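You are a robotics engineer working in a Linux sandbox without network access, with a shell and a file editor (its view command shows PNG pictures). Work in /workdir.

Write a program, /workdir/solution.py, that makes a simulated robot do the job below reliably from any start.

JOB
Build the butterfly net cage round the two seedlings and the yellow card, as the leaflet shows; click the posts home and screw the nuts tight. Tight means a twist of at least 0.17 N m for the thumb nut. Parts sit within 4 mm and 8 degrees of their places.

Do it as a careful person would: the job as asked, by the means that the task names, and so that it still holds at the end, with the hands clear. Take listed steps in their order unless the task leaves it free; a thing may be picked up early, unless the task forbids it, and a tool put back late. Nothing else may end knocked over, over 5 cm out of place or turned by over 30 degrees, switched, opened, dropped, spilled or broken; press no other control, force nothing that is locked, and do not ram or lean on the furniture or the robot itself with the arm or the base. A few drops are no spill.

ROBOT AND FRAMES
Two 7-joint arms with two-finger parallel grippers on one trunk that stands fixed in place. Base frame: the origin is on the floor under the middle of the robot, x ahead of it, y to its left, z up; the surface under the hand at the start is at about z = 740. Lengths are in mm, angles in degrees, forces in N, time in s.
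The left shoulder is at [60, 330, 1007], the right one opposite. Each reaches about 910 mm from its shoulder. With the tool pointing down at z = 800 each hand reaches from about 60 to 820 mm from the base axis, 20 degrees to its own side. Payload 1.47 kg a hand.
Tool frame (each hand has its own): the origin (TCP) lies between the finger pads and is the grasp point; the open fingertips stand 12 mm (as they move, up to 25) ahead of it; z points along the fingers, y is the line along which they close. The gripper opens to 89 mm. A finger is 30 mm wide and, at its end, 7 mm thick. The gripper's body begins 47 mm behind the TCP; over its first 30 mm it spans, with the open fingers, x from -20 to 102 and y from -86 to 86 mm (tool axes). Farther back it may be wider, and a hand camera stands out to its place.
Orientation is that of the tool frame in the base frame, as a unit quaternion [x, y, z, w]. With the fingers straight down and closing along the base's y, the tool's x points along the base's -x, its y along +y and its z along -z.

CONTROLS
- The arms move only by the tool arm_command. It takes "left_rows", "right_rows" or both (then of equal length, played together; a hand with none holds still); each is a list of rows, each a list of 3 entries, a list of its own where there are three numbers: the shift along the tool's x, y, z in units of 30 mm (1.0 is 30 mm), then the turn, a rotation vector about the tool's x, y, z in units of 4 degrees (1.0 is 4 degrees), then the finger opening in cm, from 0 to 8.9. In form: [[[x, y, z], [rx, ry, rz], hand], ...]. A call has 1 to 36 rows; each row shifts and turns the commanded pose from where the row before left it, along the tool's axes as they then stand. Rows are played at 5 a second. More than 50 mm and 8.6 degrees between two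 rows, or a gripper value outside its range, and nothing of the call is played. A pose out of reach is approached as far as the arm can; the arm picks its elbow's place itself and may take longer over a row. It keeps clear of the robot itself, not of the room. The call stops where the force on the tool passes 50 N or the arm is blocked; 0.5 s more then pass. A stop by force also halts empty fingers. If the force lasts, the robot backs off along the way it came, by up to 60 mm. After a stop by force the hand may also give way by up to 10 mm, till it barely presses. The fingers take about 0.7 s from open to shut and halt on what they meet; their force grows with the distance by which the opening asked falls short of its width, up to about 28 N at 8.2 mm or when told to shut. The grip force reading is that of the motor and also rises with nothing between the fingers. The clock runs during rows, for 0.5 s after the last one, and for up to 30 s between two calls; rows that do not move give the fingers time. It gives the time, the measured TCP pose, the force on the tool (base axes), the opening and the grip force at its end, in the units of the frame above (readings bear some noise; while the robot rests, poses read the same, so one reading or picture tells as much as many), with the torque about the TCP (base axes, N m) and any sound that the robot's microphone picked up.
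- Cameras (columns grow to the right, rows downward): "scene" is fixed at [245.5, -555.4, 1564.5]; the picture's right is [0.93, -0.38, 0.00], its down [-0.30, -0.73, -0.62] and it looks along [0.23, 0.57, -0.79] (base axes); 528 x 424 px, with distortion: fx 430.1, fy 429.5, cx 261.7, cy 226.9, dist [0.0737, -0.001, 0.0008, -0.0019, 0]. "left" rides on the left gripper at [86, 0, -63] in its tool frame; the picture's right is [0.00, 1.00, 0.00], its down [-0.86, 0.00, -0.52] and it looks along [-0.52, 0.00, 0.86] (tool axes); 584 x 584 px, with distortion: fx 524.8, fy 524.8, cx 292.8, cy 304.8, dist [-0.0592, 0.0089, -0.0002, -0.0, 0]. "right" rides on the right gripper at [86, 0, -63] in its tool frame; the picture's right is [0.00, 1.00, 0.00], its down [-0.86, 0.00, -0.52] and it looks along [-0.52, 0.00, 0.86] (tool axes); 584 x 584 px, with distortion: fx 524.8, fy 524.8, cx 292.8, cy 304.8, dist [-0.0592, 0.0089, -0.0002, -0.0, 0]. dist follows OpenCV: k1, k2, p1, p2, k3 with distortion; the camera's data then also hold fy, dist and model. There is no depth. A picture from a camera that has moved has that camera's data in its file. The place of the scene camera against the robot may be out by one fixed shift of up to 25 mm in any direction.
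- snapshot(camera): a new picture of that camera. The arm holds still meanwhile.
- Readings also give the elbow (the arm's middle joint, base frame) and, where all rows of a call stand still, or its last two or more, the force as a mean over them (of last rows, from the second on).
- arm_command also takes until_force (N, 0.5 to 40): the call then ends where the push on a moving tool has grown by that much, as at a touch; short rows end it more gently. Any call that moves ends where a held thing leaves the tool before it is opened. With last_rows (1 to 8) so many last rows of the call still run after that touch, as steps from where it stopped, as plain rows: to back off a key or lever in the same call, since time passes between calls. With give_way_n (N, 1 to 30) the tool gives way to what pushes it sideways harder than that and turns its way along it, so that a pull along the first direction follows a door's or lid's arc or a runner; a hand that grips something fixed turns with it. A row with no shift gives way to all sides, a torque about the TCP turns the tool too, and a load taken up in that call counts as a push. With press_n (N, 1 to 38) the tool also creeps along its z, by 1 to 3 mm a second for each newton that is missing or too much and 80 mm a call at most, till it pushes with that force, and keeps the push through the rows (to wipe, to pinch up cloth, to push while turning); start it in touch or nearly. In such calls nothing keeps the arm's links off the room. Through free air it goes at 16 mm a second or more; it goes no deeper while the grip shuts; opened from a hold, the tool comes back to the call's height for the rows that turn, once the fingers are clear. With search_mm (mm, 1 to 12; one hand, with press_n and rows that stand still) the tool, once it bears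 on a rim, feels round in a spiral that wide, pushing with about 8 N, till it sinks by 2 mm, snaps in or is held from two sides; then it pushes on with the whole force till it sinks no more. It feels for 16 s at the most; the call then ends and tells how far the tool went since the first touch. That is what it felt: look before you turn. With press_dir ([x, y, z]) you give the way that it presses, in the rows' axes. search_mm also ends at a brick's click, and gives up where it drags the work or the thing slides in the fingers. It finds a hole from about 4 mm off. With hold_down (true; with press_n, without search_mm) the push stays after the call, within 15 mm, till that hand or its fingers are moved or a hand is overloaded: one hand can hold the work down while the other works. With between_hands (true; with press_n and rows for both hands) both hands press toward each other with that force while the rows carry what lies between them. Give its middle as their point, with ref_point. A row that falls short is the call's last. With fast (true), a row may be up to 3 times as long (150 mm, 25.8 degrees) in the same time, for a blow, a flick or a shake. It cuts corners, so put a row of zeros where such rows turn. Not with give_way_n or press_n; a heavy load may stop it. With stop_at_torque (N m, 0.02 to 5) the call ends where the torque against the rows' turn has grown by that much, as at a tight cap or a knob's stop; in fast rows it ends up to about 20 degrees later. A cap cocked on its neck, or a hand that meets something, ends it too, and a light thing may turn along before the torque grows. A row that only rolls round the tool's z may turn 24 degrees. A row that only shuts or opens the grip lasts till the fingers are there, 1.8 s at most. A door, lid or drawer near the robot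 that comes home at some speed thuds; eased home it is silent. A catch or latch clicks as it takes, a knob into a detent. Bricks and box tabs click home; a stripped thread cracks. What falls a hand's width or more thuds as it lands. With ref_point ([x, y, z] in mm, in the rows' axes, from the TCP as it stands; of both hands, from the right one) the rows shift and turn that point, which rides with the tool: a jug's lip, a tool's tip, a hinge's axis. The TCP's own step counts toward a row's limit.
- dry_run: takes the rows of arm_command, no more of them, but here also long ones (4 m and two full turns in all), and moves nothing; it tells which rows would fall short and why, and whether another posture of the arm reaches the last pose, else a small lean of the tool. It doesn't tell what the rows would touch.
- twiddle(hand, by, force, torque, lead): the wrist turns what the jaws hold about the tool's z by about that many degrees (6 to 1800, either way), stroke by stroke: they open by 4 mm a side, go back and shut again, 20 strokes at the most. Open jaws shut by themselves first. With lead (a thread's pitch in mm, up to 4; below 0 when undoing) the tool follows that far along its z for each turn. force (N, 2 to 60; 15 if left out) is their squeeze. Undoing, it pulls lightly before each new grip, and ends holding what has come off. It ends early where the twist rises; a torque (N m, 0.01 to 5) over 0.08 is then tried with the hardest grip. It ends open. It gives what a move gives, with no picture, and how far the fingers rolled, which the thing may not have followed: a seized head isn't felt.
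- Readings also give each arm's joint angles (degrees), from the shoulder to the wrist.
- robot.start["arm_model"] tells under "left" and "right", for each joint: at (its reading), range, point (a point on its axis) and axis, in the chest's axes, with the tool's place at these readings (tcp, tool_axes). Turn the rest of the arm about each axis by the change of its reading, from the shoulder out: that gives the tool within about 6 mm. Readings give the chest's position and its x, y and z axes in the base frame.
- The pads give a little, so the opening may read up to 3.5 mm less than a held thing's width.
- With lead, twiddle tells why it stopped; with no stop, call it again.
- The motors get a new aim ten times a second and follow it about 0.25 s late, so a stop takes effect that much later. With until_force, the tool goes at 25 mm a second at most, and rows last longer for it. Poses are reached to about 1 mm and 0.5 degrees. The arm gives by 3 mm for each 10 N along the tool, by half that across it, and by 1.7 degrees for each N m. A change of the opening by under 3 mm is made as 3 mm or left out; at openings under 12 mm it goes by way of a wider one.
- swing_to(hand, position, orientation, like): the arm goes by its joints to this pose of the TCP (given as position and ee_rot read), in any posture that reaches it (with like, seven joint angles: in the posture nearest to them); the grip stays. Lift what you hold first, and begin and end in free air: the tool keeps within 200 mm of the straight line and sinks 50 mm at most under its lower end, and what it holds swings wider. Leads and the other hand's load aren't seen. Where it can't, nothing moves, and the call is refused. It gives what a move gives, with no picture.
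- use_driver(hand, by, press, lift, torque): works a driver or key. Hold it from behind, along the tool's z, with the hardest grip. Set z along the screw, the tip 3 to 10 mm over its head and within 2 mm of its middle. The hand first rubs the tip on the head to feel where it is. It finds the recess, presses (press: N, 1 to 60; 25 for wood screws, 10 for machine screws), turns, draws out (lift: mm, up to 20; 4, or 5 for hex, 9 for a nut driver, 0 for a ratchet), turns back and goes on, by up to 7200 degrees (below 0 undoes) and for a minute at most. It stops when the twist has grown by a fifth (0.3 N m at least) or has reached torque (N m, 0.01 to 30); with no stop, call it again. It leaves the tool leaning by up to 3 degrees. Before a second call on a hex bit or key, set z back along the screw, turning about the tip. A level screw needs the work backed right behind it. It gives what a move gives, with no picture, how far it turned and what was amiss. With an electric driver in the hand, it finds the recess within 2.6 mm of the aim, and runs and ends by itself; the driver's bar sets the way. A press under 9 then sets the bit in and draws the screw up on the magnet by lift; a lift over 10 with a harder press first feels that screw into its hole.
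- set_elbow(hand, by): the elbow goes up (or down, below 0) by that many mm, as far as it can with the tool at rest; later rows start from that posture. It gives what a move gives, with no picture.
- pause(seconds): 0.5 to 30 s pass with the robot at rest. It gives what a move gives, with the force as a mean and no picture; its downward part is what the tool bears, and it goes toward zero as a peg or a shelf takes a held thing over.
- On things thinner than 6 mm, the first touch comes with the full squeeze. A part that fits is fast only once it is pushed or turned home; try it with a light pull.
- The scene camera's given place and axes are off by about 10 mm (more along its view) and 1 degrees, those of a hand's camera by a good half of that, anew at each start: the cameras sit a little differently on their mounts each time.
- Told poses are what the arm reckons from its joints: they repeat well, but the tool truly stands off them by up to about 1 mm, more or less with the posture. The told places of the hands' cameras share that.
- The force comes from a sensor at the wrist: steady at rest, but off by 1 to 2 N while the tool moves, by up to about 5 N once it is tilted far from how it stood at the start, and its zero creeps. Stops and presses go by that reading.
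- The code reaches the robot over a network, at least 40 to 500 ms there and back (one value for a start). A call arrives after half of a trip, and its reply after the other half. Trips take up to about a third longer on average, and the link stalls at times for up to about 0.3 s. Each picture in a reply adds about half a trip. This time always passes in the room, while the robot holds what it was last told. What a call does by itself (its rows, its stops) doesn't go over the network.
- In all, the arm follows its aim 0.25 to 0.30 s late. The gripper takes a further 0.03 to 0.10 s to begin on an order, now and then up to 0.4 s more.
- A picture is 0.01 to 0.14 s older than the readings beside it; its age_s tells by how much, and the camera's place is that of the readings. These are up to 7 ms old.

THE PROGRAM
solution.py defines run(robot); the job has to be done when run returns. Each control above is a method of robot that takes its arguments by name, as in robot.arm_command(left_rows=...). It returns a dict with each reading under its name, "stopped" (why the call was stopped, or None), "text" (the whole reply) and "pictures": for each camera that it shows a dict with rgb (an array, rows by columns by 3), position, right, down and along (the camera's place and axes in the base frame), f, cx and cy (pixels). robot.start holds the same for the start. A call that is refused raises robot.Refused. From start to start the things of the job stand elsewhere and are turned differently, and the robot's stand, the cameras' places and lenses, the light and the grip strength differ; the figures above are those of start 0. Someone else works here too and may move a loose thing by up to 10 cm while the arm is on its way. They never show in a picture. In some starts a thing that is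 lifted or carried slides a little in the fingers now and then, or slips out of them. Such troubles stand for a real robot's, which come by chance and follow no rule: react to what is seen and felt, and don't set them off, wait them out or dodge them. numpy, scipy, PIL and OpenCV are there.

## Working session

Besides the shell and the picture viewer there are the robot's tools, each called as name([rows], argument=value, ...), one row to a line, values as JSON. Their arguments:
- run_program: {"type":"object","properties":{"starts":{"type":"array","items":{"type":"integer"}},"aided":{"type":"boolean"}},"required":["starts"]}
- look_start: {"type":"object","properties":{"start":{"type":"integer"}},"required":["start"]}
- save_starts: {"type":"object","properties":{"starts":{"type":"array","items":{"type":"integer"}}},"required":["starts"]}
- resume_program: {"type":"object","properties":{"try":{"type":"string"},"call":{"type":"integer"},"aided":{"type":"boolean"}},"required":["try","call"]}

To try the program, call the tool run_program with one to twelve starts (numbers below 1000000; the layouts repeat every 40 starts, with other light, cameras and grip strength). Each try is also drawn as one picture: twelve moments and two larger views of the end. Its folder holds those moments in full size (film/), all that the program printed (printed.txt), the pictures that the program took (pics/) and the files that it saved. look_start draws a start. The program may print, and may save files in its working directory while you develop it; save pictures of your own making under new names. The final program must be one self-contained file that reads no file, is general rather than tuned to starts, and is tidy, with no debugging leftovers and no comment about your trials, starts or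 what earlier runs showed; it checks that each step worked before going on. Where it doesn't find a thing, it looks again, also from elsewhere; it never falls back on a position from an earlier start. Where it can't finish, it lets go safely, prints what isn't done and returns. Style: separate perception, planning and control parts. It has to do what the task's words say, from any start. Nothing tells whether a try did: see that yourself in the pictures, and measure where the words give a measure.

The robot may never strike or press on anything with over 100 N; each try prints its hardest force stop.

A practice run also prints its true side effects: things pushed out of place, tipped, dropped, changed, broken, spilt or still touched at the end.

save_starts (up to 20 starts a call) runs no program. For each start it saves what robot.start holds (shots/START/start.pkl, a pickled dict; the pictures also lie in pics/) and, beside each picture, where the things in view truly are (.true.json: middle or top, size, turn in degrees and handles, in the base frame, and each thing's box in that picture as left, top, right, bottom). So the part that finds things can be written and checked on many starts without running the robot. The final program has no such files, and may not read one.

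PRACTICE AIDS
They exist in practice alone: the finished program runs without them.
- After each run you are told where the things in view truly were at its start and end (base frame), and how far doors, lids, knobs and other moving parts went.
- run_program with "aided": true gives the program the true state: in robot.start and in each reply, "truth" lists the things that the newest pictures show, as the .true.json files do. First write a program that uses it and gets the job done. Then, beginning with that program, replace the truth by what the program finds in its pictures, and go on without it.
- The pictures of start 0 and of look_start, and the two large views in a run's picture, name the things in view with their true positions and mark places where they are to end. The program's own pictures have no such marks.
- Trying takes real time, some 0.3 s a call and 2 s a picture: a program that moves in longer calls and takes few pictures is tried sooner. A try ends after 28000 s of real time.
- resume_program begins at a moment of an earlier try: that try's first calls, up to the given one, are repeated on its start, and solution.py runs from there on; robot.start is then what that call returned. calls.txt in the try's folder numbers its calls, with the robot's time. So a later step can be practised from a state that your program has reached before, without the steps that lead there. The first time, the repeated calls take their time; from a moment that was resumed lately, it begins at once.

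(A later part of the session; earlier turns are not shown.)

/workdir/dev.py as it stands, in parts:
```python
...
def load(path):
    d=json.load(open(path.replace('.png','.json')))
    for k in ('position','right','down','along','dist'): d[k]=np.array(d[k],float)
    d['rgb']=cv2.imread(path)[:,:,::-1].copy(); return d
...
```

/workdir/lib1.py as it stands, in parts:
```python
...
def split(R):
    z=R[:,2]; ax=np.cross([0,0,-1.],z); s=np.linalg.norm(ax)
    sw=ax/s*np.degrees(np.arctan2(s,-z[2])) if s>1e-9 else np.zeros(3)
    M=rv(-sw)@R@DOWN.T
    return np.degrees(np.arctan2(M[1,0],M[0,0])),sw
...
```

run_program(starts=[424,425,426,427,428,429,430,431,432,433,434,435], aided=false)

```text
start 424: the program ran to its end; ended at 2537 s after 1489 calls; force stops 1, the hardest at 52 N; side effects: none; picture: runs/074_start424/film.png
truly, at the start (base frame, mm): yellow pest card middle [539.0, -285.0, 789.0], turned -90.0 degrees; cauliflower seedling middle [489.0, 270.0, 794.0], turned -90.0 degrees; cauliflower seedling middle [381.0, 395.0, 794.0], turned 176.0 degrees; long net panel middle [679.0, -190.0, 799.0], turned -90.0 degrees; long net panel middle [624.0, -190.0, 799.0], turned -90.0 degrees; short net panel middle [569.0, -155.0, 799.0], turned -90.0 degrees; short net panel middle [514.0, -155.0, 799.0], turned -90.0 degrees; net roof middle [629.0, 355.0, 771.0], turned -90.0 degrees; corner post middle [429.0, -90.0, 814.0], turned -90.0 degrees; corner post middle [429.0, -155.0, 814.0], turned -90.0 degrees; corner post middle [429.0, -220.0, 814.0], turned -90.0 degrees; corner post middle [429.0, -285.0, 814.0], turned -90.0 degrees; thumb nut middle [371.0, 60.0, 757.0], turned 10.0 degrees; thumb nut middle [388.0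, 163.0, 757.0], turned -14.0 degrees; thumb nut middle [415.0, 507.0, 757.0], turned -151.0 degrees; thumb nut middle [488.0, 471.0, 757.0], turned -179.0 degrees
truly, at the end (base frame, mm): yellow pest card middle [565.0, 86.0, 794.0], turned 178.0 degrees; cauliflower seedling middle [568.0, 132.0, 799.0], turned -20.0 degrees; cauliflower seedling middle [562.0, 40.0, 799.0], turned 98.0 degrees; long net panel middle [505.0, 88.0, 817.0], turned -93.0 degrees; long net panel middle [624.0, 84.0, 818.0], turned -93.0 degrees; short net panel middle [560.0, -8.0, 818.0], turned 177.0 degrees; short net panel middle [569.0, 181.0, 817.0], turned -3.0 degrees; net roof middle [563.0, 87.0, 880.0], turned -93.0 degrees; corner post middle [500.0, -6.0, 820.0], turned -92.0 degrees; corner post middle [628.0, 178.0, 820.0], turned -2.0 degrees; corner post middle [620.0, -11.0, 820.0], turned -2.0 degrees; corner post middle [509.0, 184.0, 819.0], turned -2.0 degrees; thumb nut middle [620.0, -11.0, 880.0], turned -60.0 degrees; thumb nut middle [509.0, 184.0, 879.0], turned -58.0 degrees; thumb nut middle [500.0, -6.0, 879.0], turned 46.0 degrees; thumb nut middle [628.0, 178.0, 879.0], turned 108.0 degrees
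The cage is built.

start 425: the program ran to its end; ended at 2314 s after 1414 calls; force stops 1, the hardest at 50 N; side effects: none; picture: runs/074_start425/film.png
truly, at the start (base frame, mm): yellow pest card middle [589.0, -335.0, 789.0], turned -90.0 degrees; cauliflower seedling middle [539.0, 220.0, 794.0], turned -90.0 degrees; cauliflower seedling middle [529.0, 440.0, 794.0], turned 7.0 degrees; long net panel middle [729.0, -240.0, 799.0], turned -90.0 degrees; long net panel middle [674.0, -240.0, 799.0], turned -90.0 degrees; short net panel middle [619.0, -205.0, 799.0], turned -90.0 degrees; short net panel middle [564.0, -205.0, 799.0], turned -90.0 degrees; net roof middle [679.0, 305.0, 771.0], turned -90.0 degrees; corner post middle [479.0, -140.0, 814.0], turned -90.0 degrees; corner post middle [479.0, -205.0, 814.0], turned -90.0 degrees; corner post middle [479.0, -270.0, 814.0], turned -90.0 degrees; corner post middle [479.0, -335.0, 814.0], turned -90.0 degrees; thumb nut middle [555.0, 337.0, 757.0], turned 91.0 degrees; thumb nut middle [410.0, 224.0, 751.0], turned -107.0 degrees; thumb nut middle [568.0, 275.0, 757.0], turned 75.0 degrees; thumb nut middle [442.0, 354.0, 757.0], turned 87.0 degrees
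truly, at the end (base frame, mm): yellow pest card middle [617.0, 30.0, 794.0], turned -6.0 degrees; cauliflower seedling middle [612.0, -19.0, 799.0], turned -141.0 degrees; cauliflower seedling middle [623.0, 73.0, 799.0], turned 44.0 degrees; long net panel middle [558.0, 33.0, 817.0], turned -96.0 degrees; long net panel middle [677.0, 21.0, 818.0], turned -96.0 degrees; short net panel middle [606.0, -67.0, 818.0], turned 174.0 degrees; short net panel middle [628.0, 121.0, 817.0], turned -6.0 degrees; net roof middle [618.0, 27.0, 880.0], turned -96.0 degrees; corner post middle [667.0, -74.0, 820.0], turned -96.0 degrees; corner post middle [687.0, 115.0, 820.0], turned -6.0 degrees; corner post middle [567.0, 128.0, 819.0], turned -96.0 degrees; corner post middle [547.0, -61.0, 820.0], turned -96.0 degrees; thumb nut middle [687.0, 115.0, 879.0], turned 45.0 degrees; thumb nut middle [547.0, -61.0, 879.0], turned -64.0 degrees; thumb nut middle [567.0, 128.0, 879.0], turned 45.0 degrees
Trying again: the left arm did not get there: stopped in row 14 (left hand): the arm was blocked (arm near the robot's body); the commanded pose is now the measured one.
Trying again: the thumb nut is not in the fingers.
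Planning again: a thumb nut is not where it was.
The cage is built.

start 426: the program ran to its end; ended at 2540 s after 1514 calls; force stops 0; side effects: none; picture: runs/074_start426/film.png
truly, at the start (base frame, mm): yellow pest card middle [439.0, -335.0, 789.0], turned -90.0 degrees; cauliflower seedling middle [389.0, 220.0, 794.0], turned -90.0 degrees; cauliflower seedling middle [389.0, 310.0, 794.0], turned -50.0 degrees; long net panel middle [579.0, -240.0, 799.0], turned -90.0 degrees; long net panel middle [524.0, -240.0, 799.0], turned -90.0 degrees; short net panel middle [469.0, -205.0, 799.0], turned -90.0 degrees; short net panel middle [414.0, -205.0, 799.0], turned -90.0 degrees; net roof middle [529.0, 305.0, 771.0], turned -90.0 degrees; corner post middle [329.0, -140.0, 814.0], turned -90.0 degrees; corner post middle [329.0, -205.0, 814.0], turned -90.0 degrees; corner post middle [329.0, -270.0, 814.0], turned -90.0 degrees; corner post middle [329.0, -335.0, 814.0], turned -90.0 degrees; thumb nut middle [329.0, 486.0, 752.0], turned -175.0 degrees; thumb nut middle [307.0, -7.0, 757.0], turned 41.0 degrees; thumb nut middle [299.0, 147.0, 757.0], turned -99.0 degrees; thumb nut middle [276.0, 381.0, 757.0], turned 93.0 degrees
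truly, at the end (base frame, mm): yellow pest card middle [473.0, 26.0, 794.0], turned -3.0 degrees; cauliflower seedling middle [471.0, -18.0, 799.0], turned -108.0 degrees; cauliflower seedling middle [478.0, 76.0, 799.0], turned -39.0 degrees; long net panel middle [414.0, 32.0, 817.0], turned -93.0 degrees; long net panel middle [533.0, 26.0, 817.0], turned -94.0 degrees; short net panel middle [479.0, 125.0, 817.0], turned -4.0 degrees; short net panel middle [467.0, -66.0, 817.0], turned -3.0 degrees; net roof middle [474.0, 29.0, 880.0], turned -94.0 degrees; corner post middle [419.0, 128.0, 819.0], turned -3.0 degrees; corner post middle [407.0, -62.0, 820.0], turned -93.0 degrees; corner post middle [527.0, -69.0, 820.0], turned -93.0 degrees; corner post middle [539.0, 120.0, 819.0], turned -3.0 degrees; thumb nut middle [407.0, -62.0, 879.0], turned -89.0 degrees; thumb nut middle [527.0, -69.0, 879.0], turned -13.0 degrees; thumb nut middle [539.0, 120.0, 879.0], turned 170.0 degrees; thumb nut middle [419.0, 128.0, 879.0], turned 15.0 degrees
The cage is built.

start 427: the program ran to its end; ended at 2407 s after 1388 calls; force stops 1, the hardest at 50 N; side effects: none; picture: runs/074_start427/film.png
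truly, at the start (base frame, mm): yellow pest card middle [539.0, -285.0, 789.0], turned -90.0 degrees; cauliflower seedling middle [514.0, 247.0, 794.0], turned 89.0 degrees; cauliflower seedling middle [442.0, 555.0, 763.0], turned 32.0 degrees; long net panel middle [679.0, -190.0, 799.0], turned -90.0 degrees; long net panel middle [624.0, -190.0, 799.0], turned -90.0 degrees; short net panel middle [569.0, -155.0, 799.0], turned -90.0 degrees; short net panel middle [514.0, -155.0, 799.0], turned -90.0 degrees; net roof middle [629.0, 355.0, 771.0], turned -90.0 degrees; corner post middle [429.0, -90.0, 814.0], turned -90.0 degrees; corner post middle [429.0, -155.0, 814.0], turned -90.0 degrees; corner post middle [429.0, -220.0, 814.0], turned -90.0 degrees; corner post middle [429.0, -285.0, 814.0], turned -90.0 degrees; thumb nut middle [385.0, 229.0, 757.0], turned -2.0 degrees; thumb nut middle [388.0, 178.0, 757.0], turned 174.0 degrees; thumb nut middle [405.0, 430.0, 757.0], turned -150.0 degrees; thumb nut middle [406.0, 525.0, 752.0], turned 150.0 degrees
truly, at the end (base frame, mm): yellow pest card middle [577.0, 80.0, 794.0], turned 175.0 degrees; cauliflower seedling middle [572.0, 30.0, 799.0], turned 37.0 degrees; cauliflower seedling middle [582.0, 124.0, 799.0], turned 72.0 degrees; long net panel middle [517.0, 82.0, 817.0], turned -95.0 degrees; long net panel middle [637.0, 72.0, 817.0], turned -95.0 degrees; short net panel middle [586.0, 172.0, 817.0], turned -5.0 degrees; short net panel middle [568.0, -17.0, 817.0], turned -5.0 degrees; net roof middle [577.0, 77.0, 880.0], turned -95.0 degrees; corner post middle [508.0, -12.0, 820.0], turned -95.0 degrees; corner post middle [627.0, -23.0, 820.0], turned -5.0 degrees; corner post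 middle [525.0, 177.0, 820.0], turned -4.0 degrees; thumb nut middle [508.0, -12.0, 879.0], turned -124.0 degrees; thumb nut middle [525.0, 177.0, 879.0], turned 136.0 degrees; thumb nut middle [627.0, -23.0, 879.0], turned 41.0 degrees
The cage is built.

start 428: the program ran to its end; ended at 2860 s after 1512 calls; force stops 1, the hardest at 50 N; side effects: none; picture: runs/074_start428/film.png
truly, at the start (base frame, mm): yellow pest card middle [439.0, -285.0, 789.0], turned -90.0 degrees; cauliflower seedling middle [389.0, 270.0, 794.0], turned -90.0 degrees; cauliflower seedling middle [313.0, 287.0, 794.0], turned -117.0 degrees; long net panel middle [579.0, -190.0, 799.0], turned -90.0 degrees; long net panel middle [524.0, -190.0, 799.0], turned -90.0 degrees; short net panel middle [469.0, -155.0, 799.0], turned -90.0 degrees; short net panel middle [414.0, -155.0, 799.0], turned -90.0 degrees; net roof middle [529.0, 355.0, 771.0], turned -90.0 degrees; corner post middle [329.0, -90.0, 814.0], turned -90.0 degrees; corner post middle [329.0, -155.0, 814.0], turned -90.0 degrees; corner post middle [329.0, -220.0, 814.0], turned -90.0 degrees; corner post middle [329.0, -285.0, 814.0], turned -90.0 degrees; thumb nut middle [259.0, 381.0, 750.0], turned -111.0 degrees; thumb nut middle [291.0, 124.0, 757.0], turned -165.0 degrees; thumb nut middle [259.0, 201.0, 750.0], turned -62.0 degrees; thumb nut middle [343.0, 488.0, 757.0], turned 35.0 degrees
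truly, at the end (base frame, mm): yellow pest card middle [467.0, 82.0, 794.0], turned -4.0 degrees; cauliflower seedling middle [463.0, 32.0, 799.0], turned -140.0 degrees; cauliflower seedling middle [469.0, 126.0, 799.0], turned -122.0 degrees; long net panel middle [406.0, 83.0, 817.0], turned -94.0 degrees; short net panel middle [460.0, -15.0, 818.0], turned -4.0 degrees; short net panel middle [472.0, 174.0, 817.0], turned -4.0 degrees; net roof middle [466.0, 79.0, 880.0], turned -94.0 degrees; corner post middle [413.0, 178.0, 819.0], turned -94.0 degrees; corner post middle [401.0, -12.0, 820.0], turned -94.0 degrees; corner post middle [532.0, 170.0, 820.0], turned -4.0 degrees; corner post middle [521.0, -19.0, 820.0], turned -94.0 degrees; thumb nut middle [532.0, 170.0, 879.0], turned -97.0 degrees; thumb nut middle [413.0, 178.0, 879.0], turned 173.0 degrees; thumb nut middle [401.0, -12.0, 879.0], turned 2.0 degrees; thumb nut middle [521.0, -19.0, 880.0], turned -115.0 degrees
Trying again: the right arm did not get there: stopped in row 10 (right hand): the held thing left the tool; the commanded pose is now the measured one.
Trying again: the thumb nut is not in the fingers.
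Planning again: a thumb nut is not where it was.
The cage is built.

start 429: the program ran to its end; ended at 2659 s after 1579 calls; force stops 1, the hardest at 55 N; side effects: none; picture: runs/074_start429/film.png
truly, at the start (base frame, mm): yellow pest card middle [489.0, -385.0, 789.0], turned -90.0 degrees; cauliflower seedling middle [439.0, 170.0, 794.0], turned -90.0 degrees; cauliflower seedling middle [335.0, 465.0, 764.0], turned -3.0 degrees; long net panel middle [629.0, -290.0, 799.0], turned -90.0 degrees; long net panel middle [574.0, -290.0, 799.0], turned -90.0 degrees; short net panel middle [519.0, -255.0, 799.0], turned -90.0 degrees; short net panel middle [464.0, -255.0, 799.0], turned -90.0 degrees; net roof middle [579.0, 255.0, 771.0], turned -90.0 degrees; corner post middle [379.0, -190.0, 814.0], turned -90.0 degrees; corner post middle [379.0, -255.0, 814.0], turned -90.0 degrees; corner post middle [379.0, -320.0, 814.0], turned -90.0 degrees; corner post middle [379.0, -385.0, 814.0], turned -90.0 degrees; thumb nut middle [322.0, 171.0, 757.0], turned -80.0 degrees; thumb nut middle [333.0, 49.0, 757.0], turned 94.0 degrees; thumb nut middle [461.0, 382.0, 757.0], turned 55.0 degrees; thumb nut middle [332.0, 296.0, 757.0], turned -107.0 degrees
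truly, at the end (base frame, mm): yellow pest card middle [516.0, -15.0, 794.0], turned -3.0 degrees; cauliflower seedling middle [514.0, -65.0, 799.0], turned -123.0 degrees; cauliflower seedling middle [519.0, 29.0, 799.0], turned 134.0 degrees; long net panel middle [457.0, -15.0, 817.0], turned -93.0 degrees; long net panel middle [575.0, -21.0, 817.0], turned -93.0 degrees; short net panel middle [510.0, -112.0, 817.0], turned 177.0 degrees; short net panel middle [522.0, 76.0, 817.0], turned 177.0 degrees; net roof middle [516.0, -18.0, 880.0], turned -94.0 degrees; corner post middle [581.0, 73.0, 820.0], turned -3.0 degrees; corner post middle [571.0, -116.0, 820.0], turned -93.0 degrees; corner post middle [451.0, -109.0, 820.0], turned -93.0 degrees; corner post middle [462.0, 80.0, 820.0], turned -2.0 degrees; thumb nut middle [451.0, -109.0, 879.0], turned -170.0 degrees; thumb nut middle [581.0, 73.0, 879.0], turned 35.0 degrees; thumb nut middle [571.0, -116.0, 879.0], turned -60.0 degrees; thumb nut middle [462.0, 80.0, 879.0], turned -159.0 degrees
Planning again: a seedling is not where it was.
Trying again: the right arm did not get there: stopped in row 12 (right hand): the held thing left the tool; the commanded pose is now the measured one.
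The cage is built.

start 430: the program ran to its end; ended at 2285 s after 1402 calls; force stops 1, the hardest at 53 N; side effects: none; picture: runs/074_start430/film.png
truly, at the start (base frame, mm): yellow pest card middle [439.0, -335.0, 789.0], turned -90.0 degrees; cauliflower seedling middle [346.0, 217.0, 794.0], turned 159.0 degrees; cauliflower seedling middle [344.0, 355.0, 794.0], turned -174.0 degrees; long net panel middle [579.0, -240.0, 799.0], turned -90.0 degrees; long net panel middle [524.0, -240.0, 799.0], turned -90.0 degrees; short net panel middle [469.0, -205.0, 799.0], turned -90.0 degrees; short net panel middle [414.0, -205.0, 799.0], turned -90.0 degrees; net roof middle [529.0, 305.0, 771.0], turned -90.0 degrees; corner post middle [329.0, -140.0, 814.0], turned -90.0 degrees; corner post middle [329.0, -205.0, 814.0], turned -90.0 degrees; corner post middle [329.0, -270.0, 814.0], turned -90.0 degrees; corner post middle [329.0, -335.0, 814.0], turned -90.0 degrees; thumb nut middle [274.0, 114.0, 757.0], turned 78.0 degrees; thumb nut middle [260.0, 338.0, 751.0], turned -103.0 degrees; thumb nut middle [322.0, 458.0, 757.0], turned -47.0 degrees; thumb nut middle [280.0, 248.0, 757.0], turned 4.0 degrees
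truly, at the end (base frame, mm): yellow pest card middle [459.0, 24.0, 794.0], turned 3.0 degrees; cauliflower seedling middle [457.0, 70.0, 799.0], turned 161.0 degrees; cauliflower seedling middle [461.0, -23.0, 799.0], turned 129.0 degrees; long net panel middle [399.0, 21.0, 817.0], turned -87.0 degrees; long net panel middle [518.0, 28.0, 818.0], turned -87.0 degrees; short net panel middle [454.0, 119.0, 817.0], turned 3.0 degrees; short net panel middle [463.0, -71.0, 818.0], turned 3.0 degrees; net roof middle [459.0, 24.0, 880.0], turned -87.0 degrees; corner post middle [404.0, -74.0, 820.0], turned -87.0 degrees; corner post middle [515.0, 122.0, 820.0], turned 3.0 degrees; corner post middle [523.0, -68.0, 820.0], turned -87.0 degrees; corner post middle [395.0, 116.0, 819.0], turned 3.0 degrees; thumb nut middle [515.0, 122.0, 879.0], turned 6.0 degrees; thumb nut middle [523.0, -68.0, 880.0], turned 53.0 degrees; thumb nut middle [404.0, -74.0, 879.0], turned 143.0 degrees; thumb nut middle [395.0, 116.0, 879.0], turned -34.0 degrees
The cage is built.

start 431: the program ran to its end; ended at 2217 s after 1476 calls; force stops 1, the hardest at 71 N; side effects: none; picture: runs/074_start431/film.png
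truly, at the start (base frame, mm): yellow pest card middle [639.0, -335.0, 789.0], turned -90.0 degrees; cauliflower seedling middle [608.0, 217.0, 794.0], turned -26.0 degrees; cauliflower seedling middle [518.0, 360.0, 794.0], turned 176.0 degrees; long net panel middle [779.0, -240.0, 799.0], turned -90.0 degrees; long net panel middle [724.0, -240.0, 799.0], turned -90.0 degrees; short net panel middle [669.0, -205.0, 799.0], turned -90.0 degrees; short net panel middle [614.0, -205.0, 799.0], turned -90.0 degrees; net roof middle [729.0, 305.0, 771.0], turned -90.0 degrees; corner post middle [529.0, -140.0, 814.0], turned -90.0 degrees; corner post middle [529.0, -205.0, 814.0], turned -90.0 degrees; corner post middle [529.0, -270.0, 814.0], turned -90.0 degrees; corner post middle [529.0, -335.0, 814.0], turned -90.0 degrees; thumb nut middle [519.0, 98.0, 757.0], turned -4.0 degrees; thumb nut middle [577.0, 419.0, 757.0], turned 80.0 degrees; thumb nut middle [473.0, 224.0, 757.0], turned 102.0 degrees; thumb nut middle [532.0, 468.0, 752.0], turned 12.0 degrees
truly, at the end (base frame, mm): yellow pest card middle [662.0, 33.0, 794.0], turned -3.0 degrees; cauliflower seedling middle [665.0, 84.0, 799.0], turned 46.0 degrees; cauliflower seedling middle [660.0, -11.0, 799.0], turned 97.0 degrees; long net panel middle [602.0, 39.0, 817.0], turned -93.0 degrees; long net panel middle [722.0, 34.0, 818.0], turned -93.0 degrees; short net panel middle [657.0, -58.0, 818.0], turned 177.0 degrees; short net panel middle [668.0, 131.0, 817.0], turned -3.0 degrees; net roof middle [661.0, 36.0, 880.0], turned -93.0 degrees; corner post middle [727.0, 128.0, 820.0], turned -3.0 degrees; corner post middle [718.0, -61.0, 820.0], turned 177.0 degrees; corner post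 middle [598.0, -55.0, 820.0], turned -93.0 degrees; thumb nut middle [598.0, -55.0, 879.0], turned -53.0 degrees; thumb nut middle [607.0, 134.0, 879.0], turned 35.0 degrees; thumb nut middle [727.0, 128.0, 879.0], turned 74.0 degrees; thumb nut middle [718.0, -61.0, 880.0], turned -111.0 degrees
The cage is built.

start 432: the program ran to its end; ended at 2247 s after 1373 calls; force stops 2, the hardest at 50 N; side effects: none; picture: runs/074_start432/film.png
truly, at the start (base frame, mm): yellow pest card middle [589.0, -435.0, 789.0], turned -90.0 degrees; cauliflower seedling middle [544.0, 94.0, 794.0], turned 44.0 degrees; cauliflower seedling middle [482.0, -97.0, 794.0], turned 12.0 degrees; long net panel middle [729.0, -340.0, 799.0], turned -90.0 degrees; long net panel middle [674.0, -340.0, 799.0], turned -90.0 degrees; short net panel middle [619.0, -305.0, 799.0], turned -90.0 degrees; short net panel middle [564.0, -305.0, 799.0], turned -90.0 degrees; net roof middle [679.0, 205.0, 771.0], turned -90.0 degrees; corner post middle [479.0, -240.0, 814.0], turned -90.0 degrees; corner post middle [479.0, -305.0, 814.0], turned -90.0 degrees; corner post middle [479.0, -370.0, 814.0], turned -90.0 degrees; corner post middle [479.0, -435.0, 814.0], turned -90.0 degrees; thumb nut middle [404.0, -86.0, 752.0], turned -93.0 degrees; thumb nut middle [448.0, -168.0, 757.0], turned 14.0 degrees; thumb nut middle [481.0, -5.0, 757.0], turned -140.0 degrees; cage base middle [614.0, -70.0, 759.0], turned -90.0 degrees
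truly, at the end (base frame, mm): yellow pest card middle [633.0, -61.0, 794.0], turned 0.0 degrees; cauliflower seedling middle [634.0, -111.0, 799.0], turned -2.0 degrees; cauliflower seedling middle [634.0, -17.0, 799.0], turned 42.0 degrees; long net panel middle [573.0, -64.0, 817.0], turned 90.0 degrees; long net panel middle [692.0, -63.0, 817.0], turned 90.0 degrees; short net panel middle [633.0, 32.0, 817.0], turned -180.0 degrees; short net panel middle [632.0, -158.0, 817.0], turned -180.0 degrees; net roof middle [634.0, -63.0, 880.0], turned -90.0 degrees; corner post middle [692.0, 32.0, 820.0], turned 0.0 degrees; corner post middle [573.0, -159.0, 820.0], turned -90.0 degrees; corner post middle [572.0, 31.0, 820.0], turned 91.0 degrees; corner post middle [693.0, -158.0, 820.0], turned 0.0 degrees; thumb nut middle [693.0, -158.0, 880.0], turned -76.0 degrees; thumb nut middle [692.0, 32.0, 879.0], turned 22.0 degrees; thumb nut middle [572.0, 31.0, 879.0], turned 101.0 degrees; thumb nut middle [573.0, -159.0, 879.0], turned -61.0 degrees
The cage is built.

start 433: the program ran to its end; ended at 2484 s after 1378 calls; force stops 1, the hardest at 56 N; side effects: none; picture: runs/074_start433/film.png
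truly, at the start (base frame, mm): yellow pest card middle [539.0, -335.0, 789.0], turned -90.0 degrees; cauliflower seedling middle [489.0, 220.0, 794.0], turned -90.0 degrees; cauliflower seedling middle [475.0, 451.0, 794.0], turned -164.0 degrees; long net panel middle [679.0, -240.0, 799.0], turned -90.0 degrees; long net panel middle [624.0, -240.0, 799.0], turned -90.0 degrees; short net panel middle [569.0, -205.0, 799.0], turned -90.0 degrees; short net panel middle [514.0, -205.0, 799.0], turned -90.0 degrees; net roof middle [629.0, 305.0, 771.0], turned -90.0 degrees; corner post middle [429.0, -140.0, 814.0], turned -90.0 degrees; corner post middle [429.0, -205.0, 814.0], turned -90.0 degrees; corner post middle [429.0, -270.0, 814.0], turned -90.0 degrees; corner post middle [429.0, -335.0, 814.0], turned -90.0 degrees; thumb nut middle [420.0, 270.0, 757.0], turned 71.0 degrees; thumb nut middle [416.0, 148.0, 757.0], turned -77.0 degrees; thumb nut middle [410.0, 19.0, 757.0], turned -12.0 degrees; thumb nut middle [528.0, 304.0, 757.0], turned -9.0 degrees
truly, at the end (base frame, mm): yellow pest card middle [578.0, 38.0, 794.0], turned 4.0 degrees; cauliflower seedling middle [575.0, 84.0, 799.0], turned -56.0 degrees; cauliflower seedling middle [581.0, -8.0, 799.0], turned 124.0 degrees; long net panel middle [518.0, 35.0, 817.0], turned -86.0 degrees; long net panel middle [638.0, 43.0, 817.0], turned -86.0 degrees; short net panel middle [583.0, -56.0, 818.0], turned -176.0 degrees; short net panel middle [571.0, 133.0, 817.0], turned 4.0 degrees; net roof middle [578.0, 38.0, 880.0], turned -86.0 degrees; corner post middle [643.0, -53.0, 820.0], turned -176.0 degrees; corner post middle [631.0, 137.0, 820.0], turned 4.0 degrees; corner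 post middle [524.0, -61.0, 820.0], turned -86.0 degrees; corner post middle [511.0, 129.0, 820.0], turned 4.0 degrees; thumb nut middle [524.0, -61.0, 879.0], turned -39.0 degrees; thumb nut middle [643.0, -53.0, 880.0], turned 160.0 degrees; thumb nut middle [511.0, 129.0, 879.0], turned -44.0 degrees
Trying again: the thumb nut is not in the fingers.
Planning again: a thumb nut is not where it was.
The cage is built.

start 434: the program ran to its end; ended at 2212 s after 1429 calls; force stops 0; side effects: none; picture: runs/074_start434/film.png
truly, at the start (base frame, mm): yellow pest card middle [639.0, -335.0, 789.0], turned -90.0 degrees; cauliflower seedling middle [589.0, 220.0, 794.0], turned -90.0 degrees; cauliflower seedling middle [524.0, 120.0, 794.0], turned -125.0 degrees; long net panel middle [779.0, -240.0, 799.0], turned -90.0 degrees; long net panel middle [724.0, -240.0, 799.0], turned -90.0 degrees; short net panel middle [669.0, -205.0, 799.0], turned -90.0 degrees; short net panel middle [614.0, -205.0, 799.0], turned -90.0 degrees; net roof middle [729.0, 305.0, 771.0], turned -90.0 degrees; corner post middle [529.0, -140.0, 814.0], turned -90.0 degrees; corner post middle [529.0, -205.0, 814.0], turned -90.0 degrees; corner post middle [529.0, -270.0, 814.0], turned -90.0 degrees; corner post middle [529.0, -335.0, 814.0], turned -90.0 degrees; thumb nut middle [503.0, 247.0, 757.0], turned 38.0 degrees; thumb nut middle [588.0, 419.0, 757.0], turned 127.0 degrees; thumb nut middle [459.0, 438.0, 750.0], turned 95.0 degrees; thumb nut middle [456.0, 202.0, 747.0], turned 12.0 degrees
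truly, at the end (base frame, mm): yellow pest card middle [671.0, 34.0, 794.0], turned -3.0 degrees; cauliflower seedling middle [668.0, -13.0, 799.0], turned -154.0 degrees; cauliflower seedling middle [673.0, 81.0, 799.0], turned -37.0 degrees; long net panel middle [611.0, 36.0, 817.0], turned -93.0 degrees; long net panel middle [731.0, 31.0, 817.0], turned -93.0 degrees; short net panel middle [676.0, 129.0, 817.0], turned 177.0 degrees; short net panel middle [665.0, -61.0, 817.0], turned 177.0 degrees; net roof middle [671.0, 34.0, 880.0], turned -93.0 degrees; corner post middle [725.0, -64.0, 820.0], turned 177.0 degrees; corner post middle [735.0, 125.0, 820.0], turned -3.0 degrees; corner post middle [606.0, -58.0, 820.0], turned 178.0 degrees; corner post middle [615.0, 131.0, 820.0], turned -3.0 degrees; thumb nut middle [725.0, -64.0, 880.0], turned -50.0 degrees; thumb nut middle [735.0, 125.0, 879.0], turned 70.0 degrees; thumb nut middle [606.0, -58.0, 879.0], turned -113.0 degrees; thumb nut middle [615.0, 131.0, 879.0], turned -10.0 degrees
The cage is built.

start 435: the program ran to its end; ended at 2330 s after 1406 calls; force stops 0; side effects: none; picture: runs/074_start435/film.png
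truly, at the start (base frame, mm): yellow pest card middle [489.0, -435.0, 789.0], turned -90.0 degrees; cauliflower seedling middle [439.0, 120.0, 794.0], turned -90.0 degrees; cauliflower seedling middle [354.0, 150.0, 794.0], turned -100.0 degrees; long net panel middle [629.0, -340.0, 799.0], turned -90.0 degrees; long net panel middle [574.0, -340.0, 799.0], turned -90.0 degrees; short net panel middle [519.0, -305.0, 799.0], turned -90.0 degrees; short net panel middle [464.0, -305.0, 799.0], turned -90.0 degrees; net roof middle [579.0, 205.0, 771.0], turned -90.0 degrees; corner post middle [379.0, -240.0, 814.0], turned -90.0 degrees; corner post middle [379.0, -305.0, 814.0], turned -90.0 degrees; corner post middle [379.0, -370.0, 814.0], turned -90.0 degrees; corner post middle [379.0, -435.0, 814.0], turned -90.0 degrees; thumb nut middle [325.0, 59.0, 757.0], turned -12.0 degrees; thumb nut middle [468.0, 327.0, 757.0], turned -98.0 degrees; thumb nut middle [352.0, 297.0, 757.0], turned -141.0 degrees; thumb nut middle [366.0, 374.0, 747.0], turned 81.0 degrees
truly, at the end (base frame, mm): yellow pest card middle [514.0, -62.0, 794.0], turned -1.0 degrees; cauliflower seedling middle [515.0, -15.0, 799.0], turned -61.0 degrees; cauliflower seedling middle [514.0, -110.0, 799.0], turned -130.0 degrees; long net panel middle [455.0, -62.0, 817.0], turned 89.0 degrees; long net panel middle [573.0, -62.0, 817.0], turned 89.0 degrees; short net panel middle [516.0, 34.0, 817.0], turned 179.0 degrees; short net panel middle [513.0, -156.0, 817.0], turned 179.0 degrees; net roof middle [515.0, -62.0, 880.0], turned -91.0 degrees; corner post middle [453.0, -156.0, 820.0], turned -91.0 degrees; corner post middle [455.0, 34.0, 820.0], turned 90.0 degrees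; corner post middle [573.0, -158.0, 820.0], turned -1.0 degrees; thumb nut middle [573.0, -158.0, 879.0], turned -136.0 degrees; thumb nut middle [453.0, -156.0, 879.0], turned 104.0 degrees; thumb nut middle [455.0, 34.0, 879.0], turned -58.0 degrees
The cage is built.
```

```bash
cd /workdir && cmp solution.py sol_074.py && echo same && cat > t84.py <<'EOF'
import glob,os,json,cv2,numpy as np
# the places of parts that the end lists leave out
hidden={425:(667,-74,879),427:(645,166,879),428:(526,75,850),431:(607,134,860),433:(631,137,879),435:(575,32,879)}
rows=[]
for s,p in hidden.items():
    fs=sorted((int(os.path.basename(f).split('_')[0]),f) for f in glob.glob(f'runs/074_start{s}/pics/*.png') if 'scene' not in f)
    ims=[]
    for n,f in fs[::-1]:
        j=json.load(open(f[:-4]+'.json')); d=np.array(p)-j['position']; z=d@j['along']
        u,v=j['cx']+j['f']*(d@j['right'])/z, j['cy']+j['f']*(d@j['down'])/z
        if z>0 and 60<u<524 and 60<v<430:
            k=300/(130*j['f']/z); M=np.array([[k,0,150-k*u],[0,k,150-k*v]])
            im=cv2.warpAffine(cv2.imread(f),M,(300,300),flags=cv2.INTER_CUBIC); im=(255*(im/255.)**(1/1.4)).astype(np.uint8)
            cv2.putText(im,f'{s} #{n}/{fs[-1][0]}',(4,16),0,.55,(0,255,255),2); ims.append(im)
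        if len(ims)==5: break
    rows.append(np.hstack(ims+[ims[0]*0]*(5-len(ims))))
cv2.imwrite('v/m.png',np.vstack(rows))
EOF
python3 t84.py
```

```text
same
```

View /workdir/v/m.png

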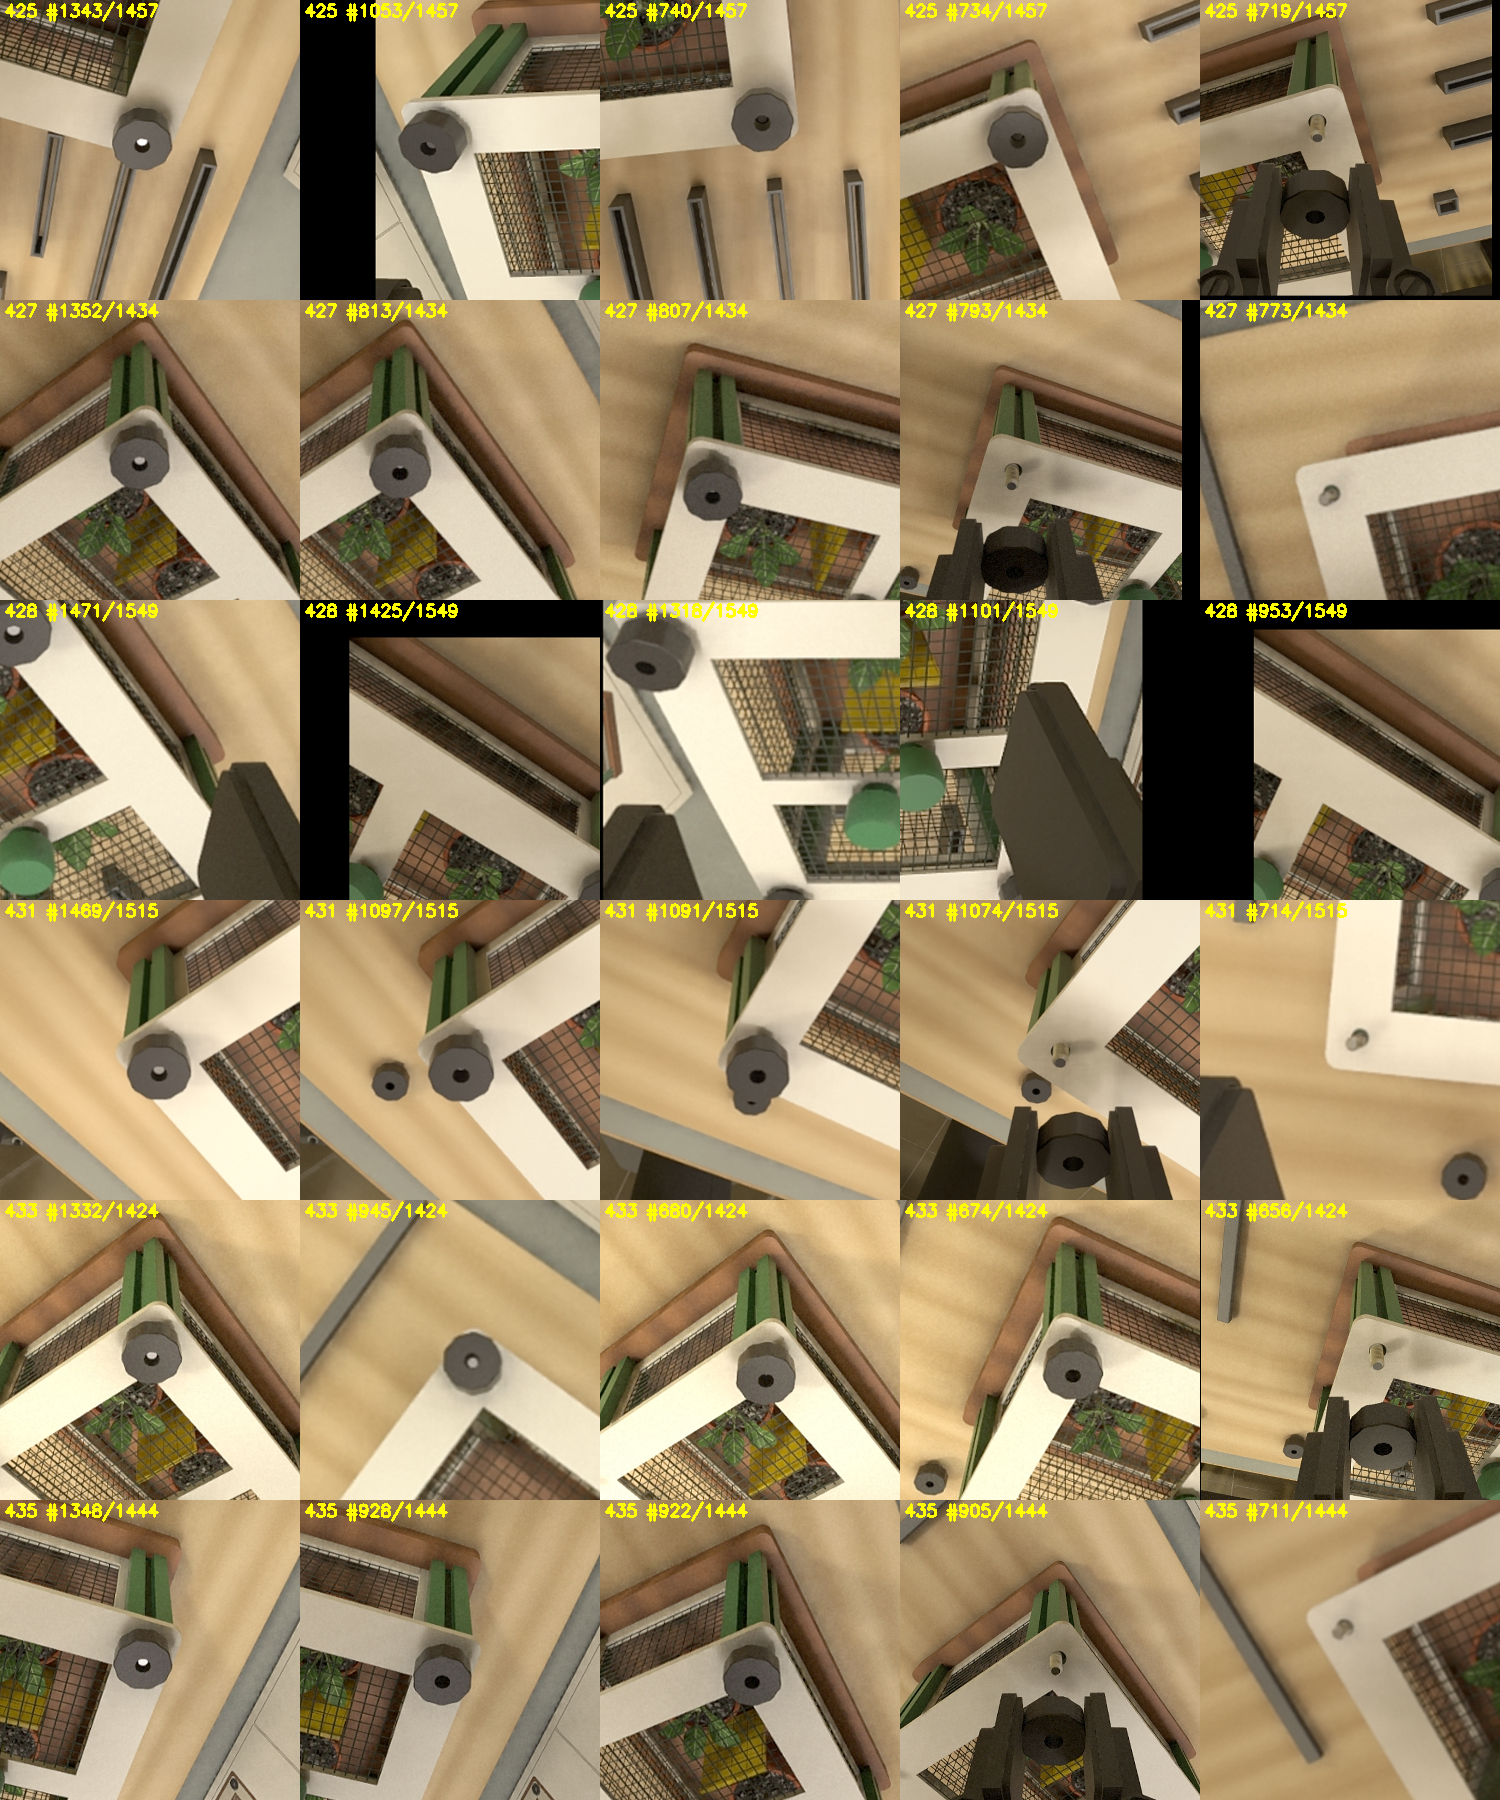

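```bash
cd /workdir && cmp solution.py sol_074.py && echo "same as last tried build" && python3 -m py_compile solution.py && wc -l solution.py && grep -nE "truth|open\(|imread|pickle|np\.load|imwrite" solution.py | head
```

```text
same as last tried build
2620 solution.py
```

View /workdir/v/m.png

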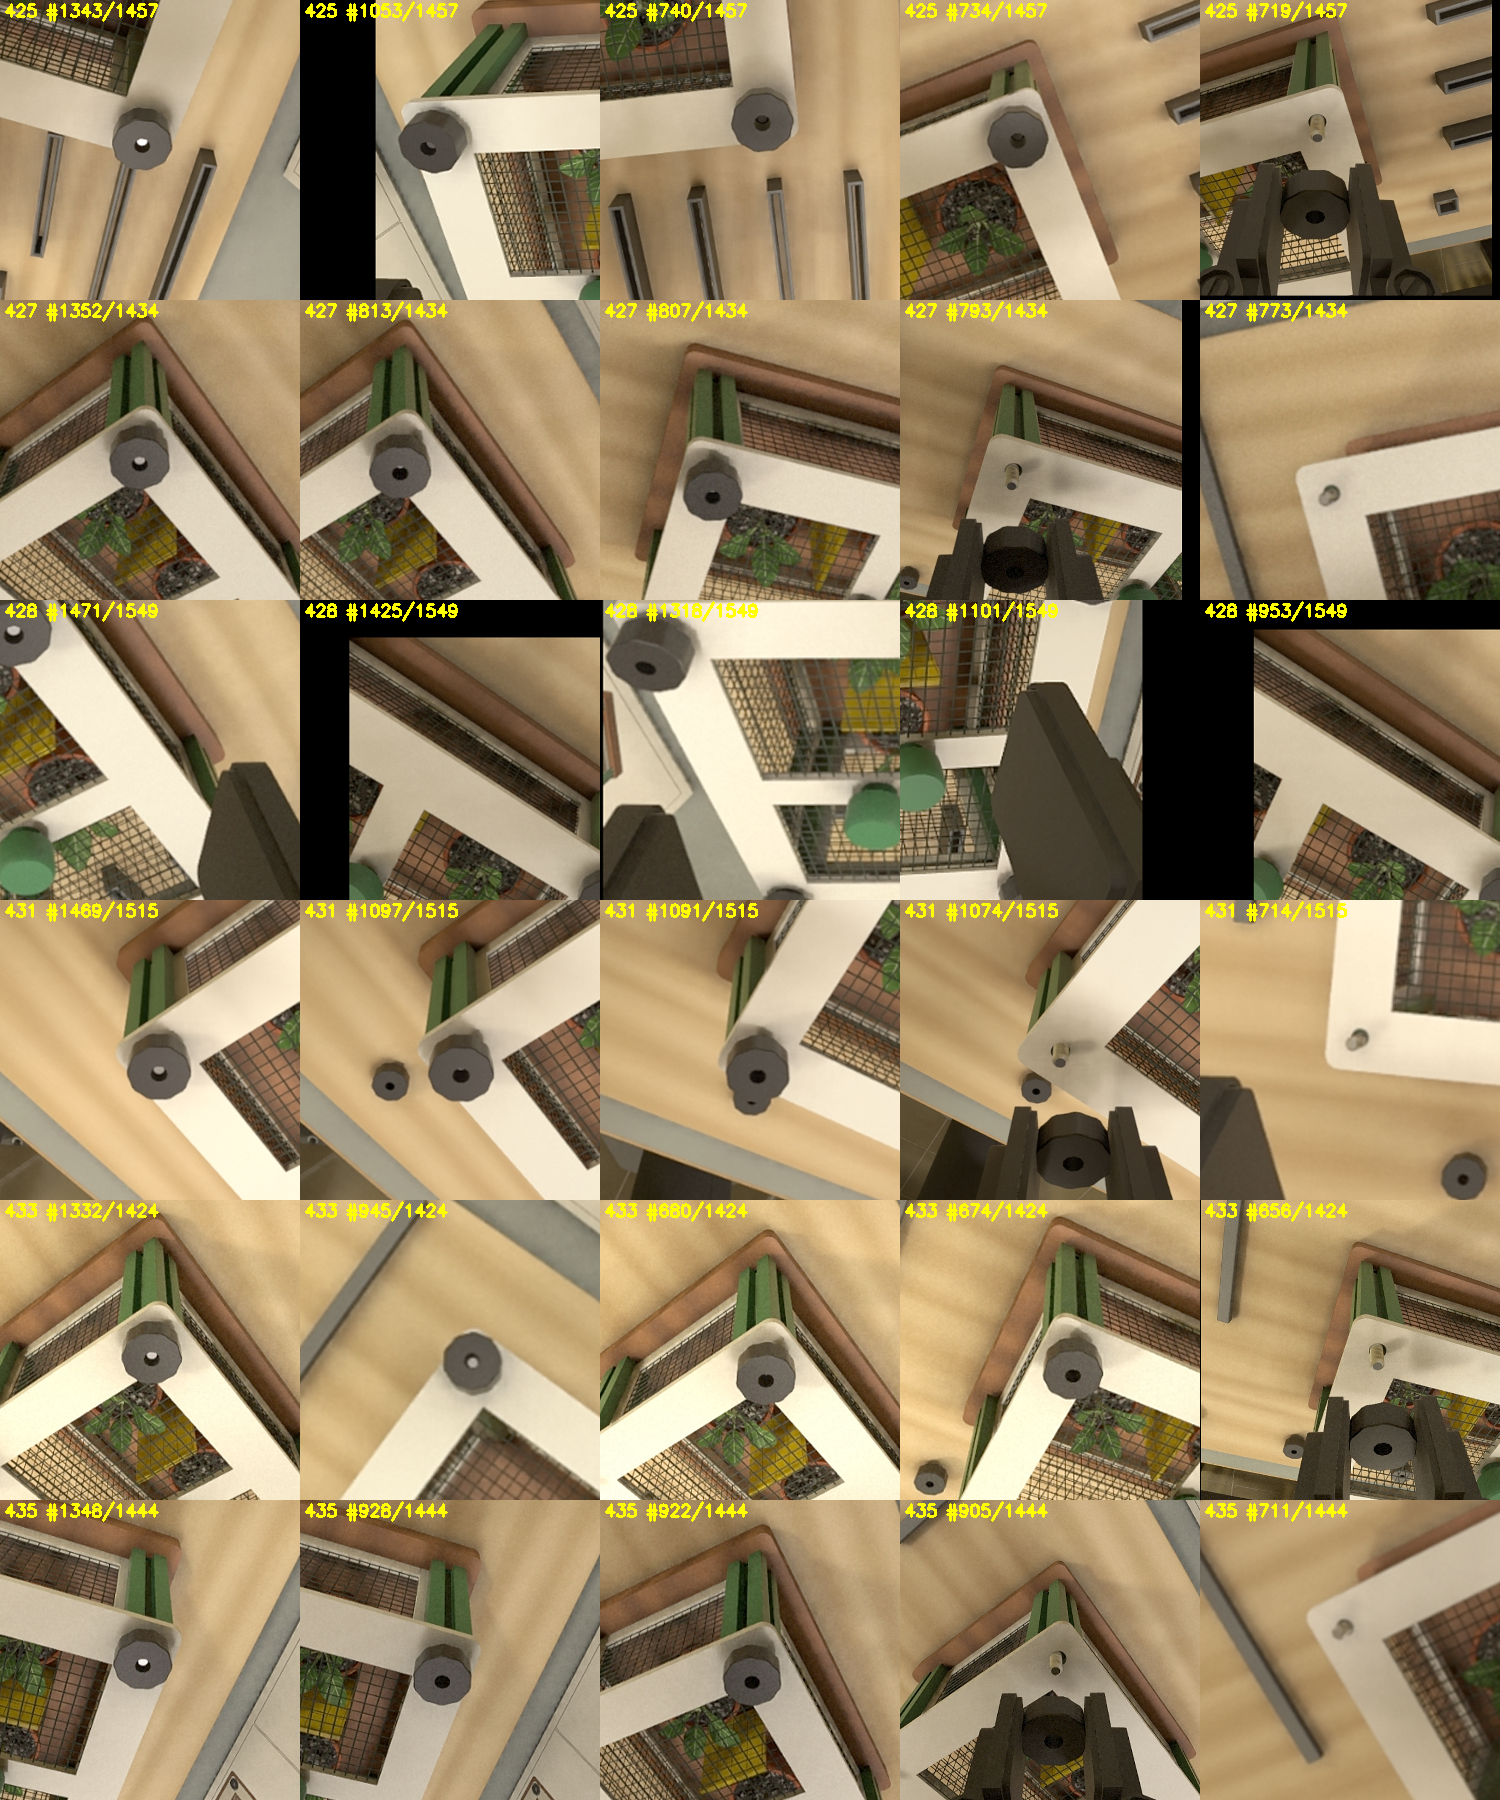

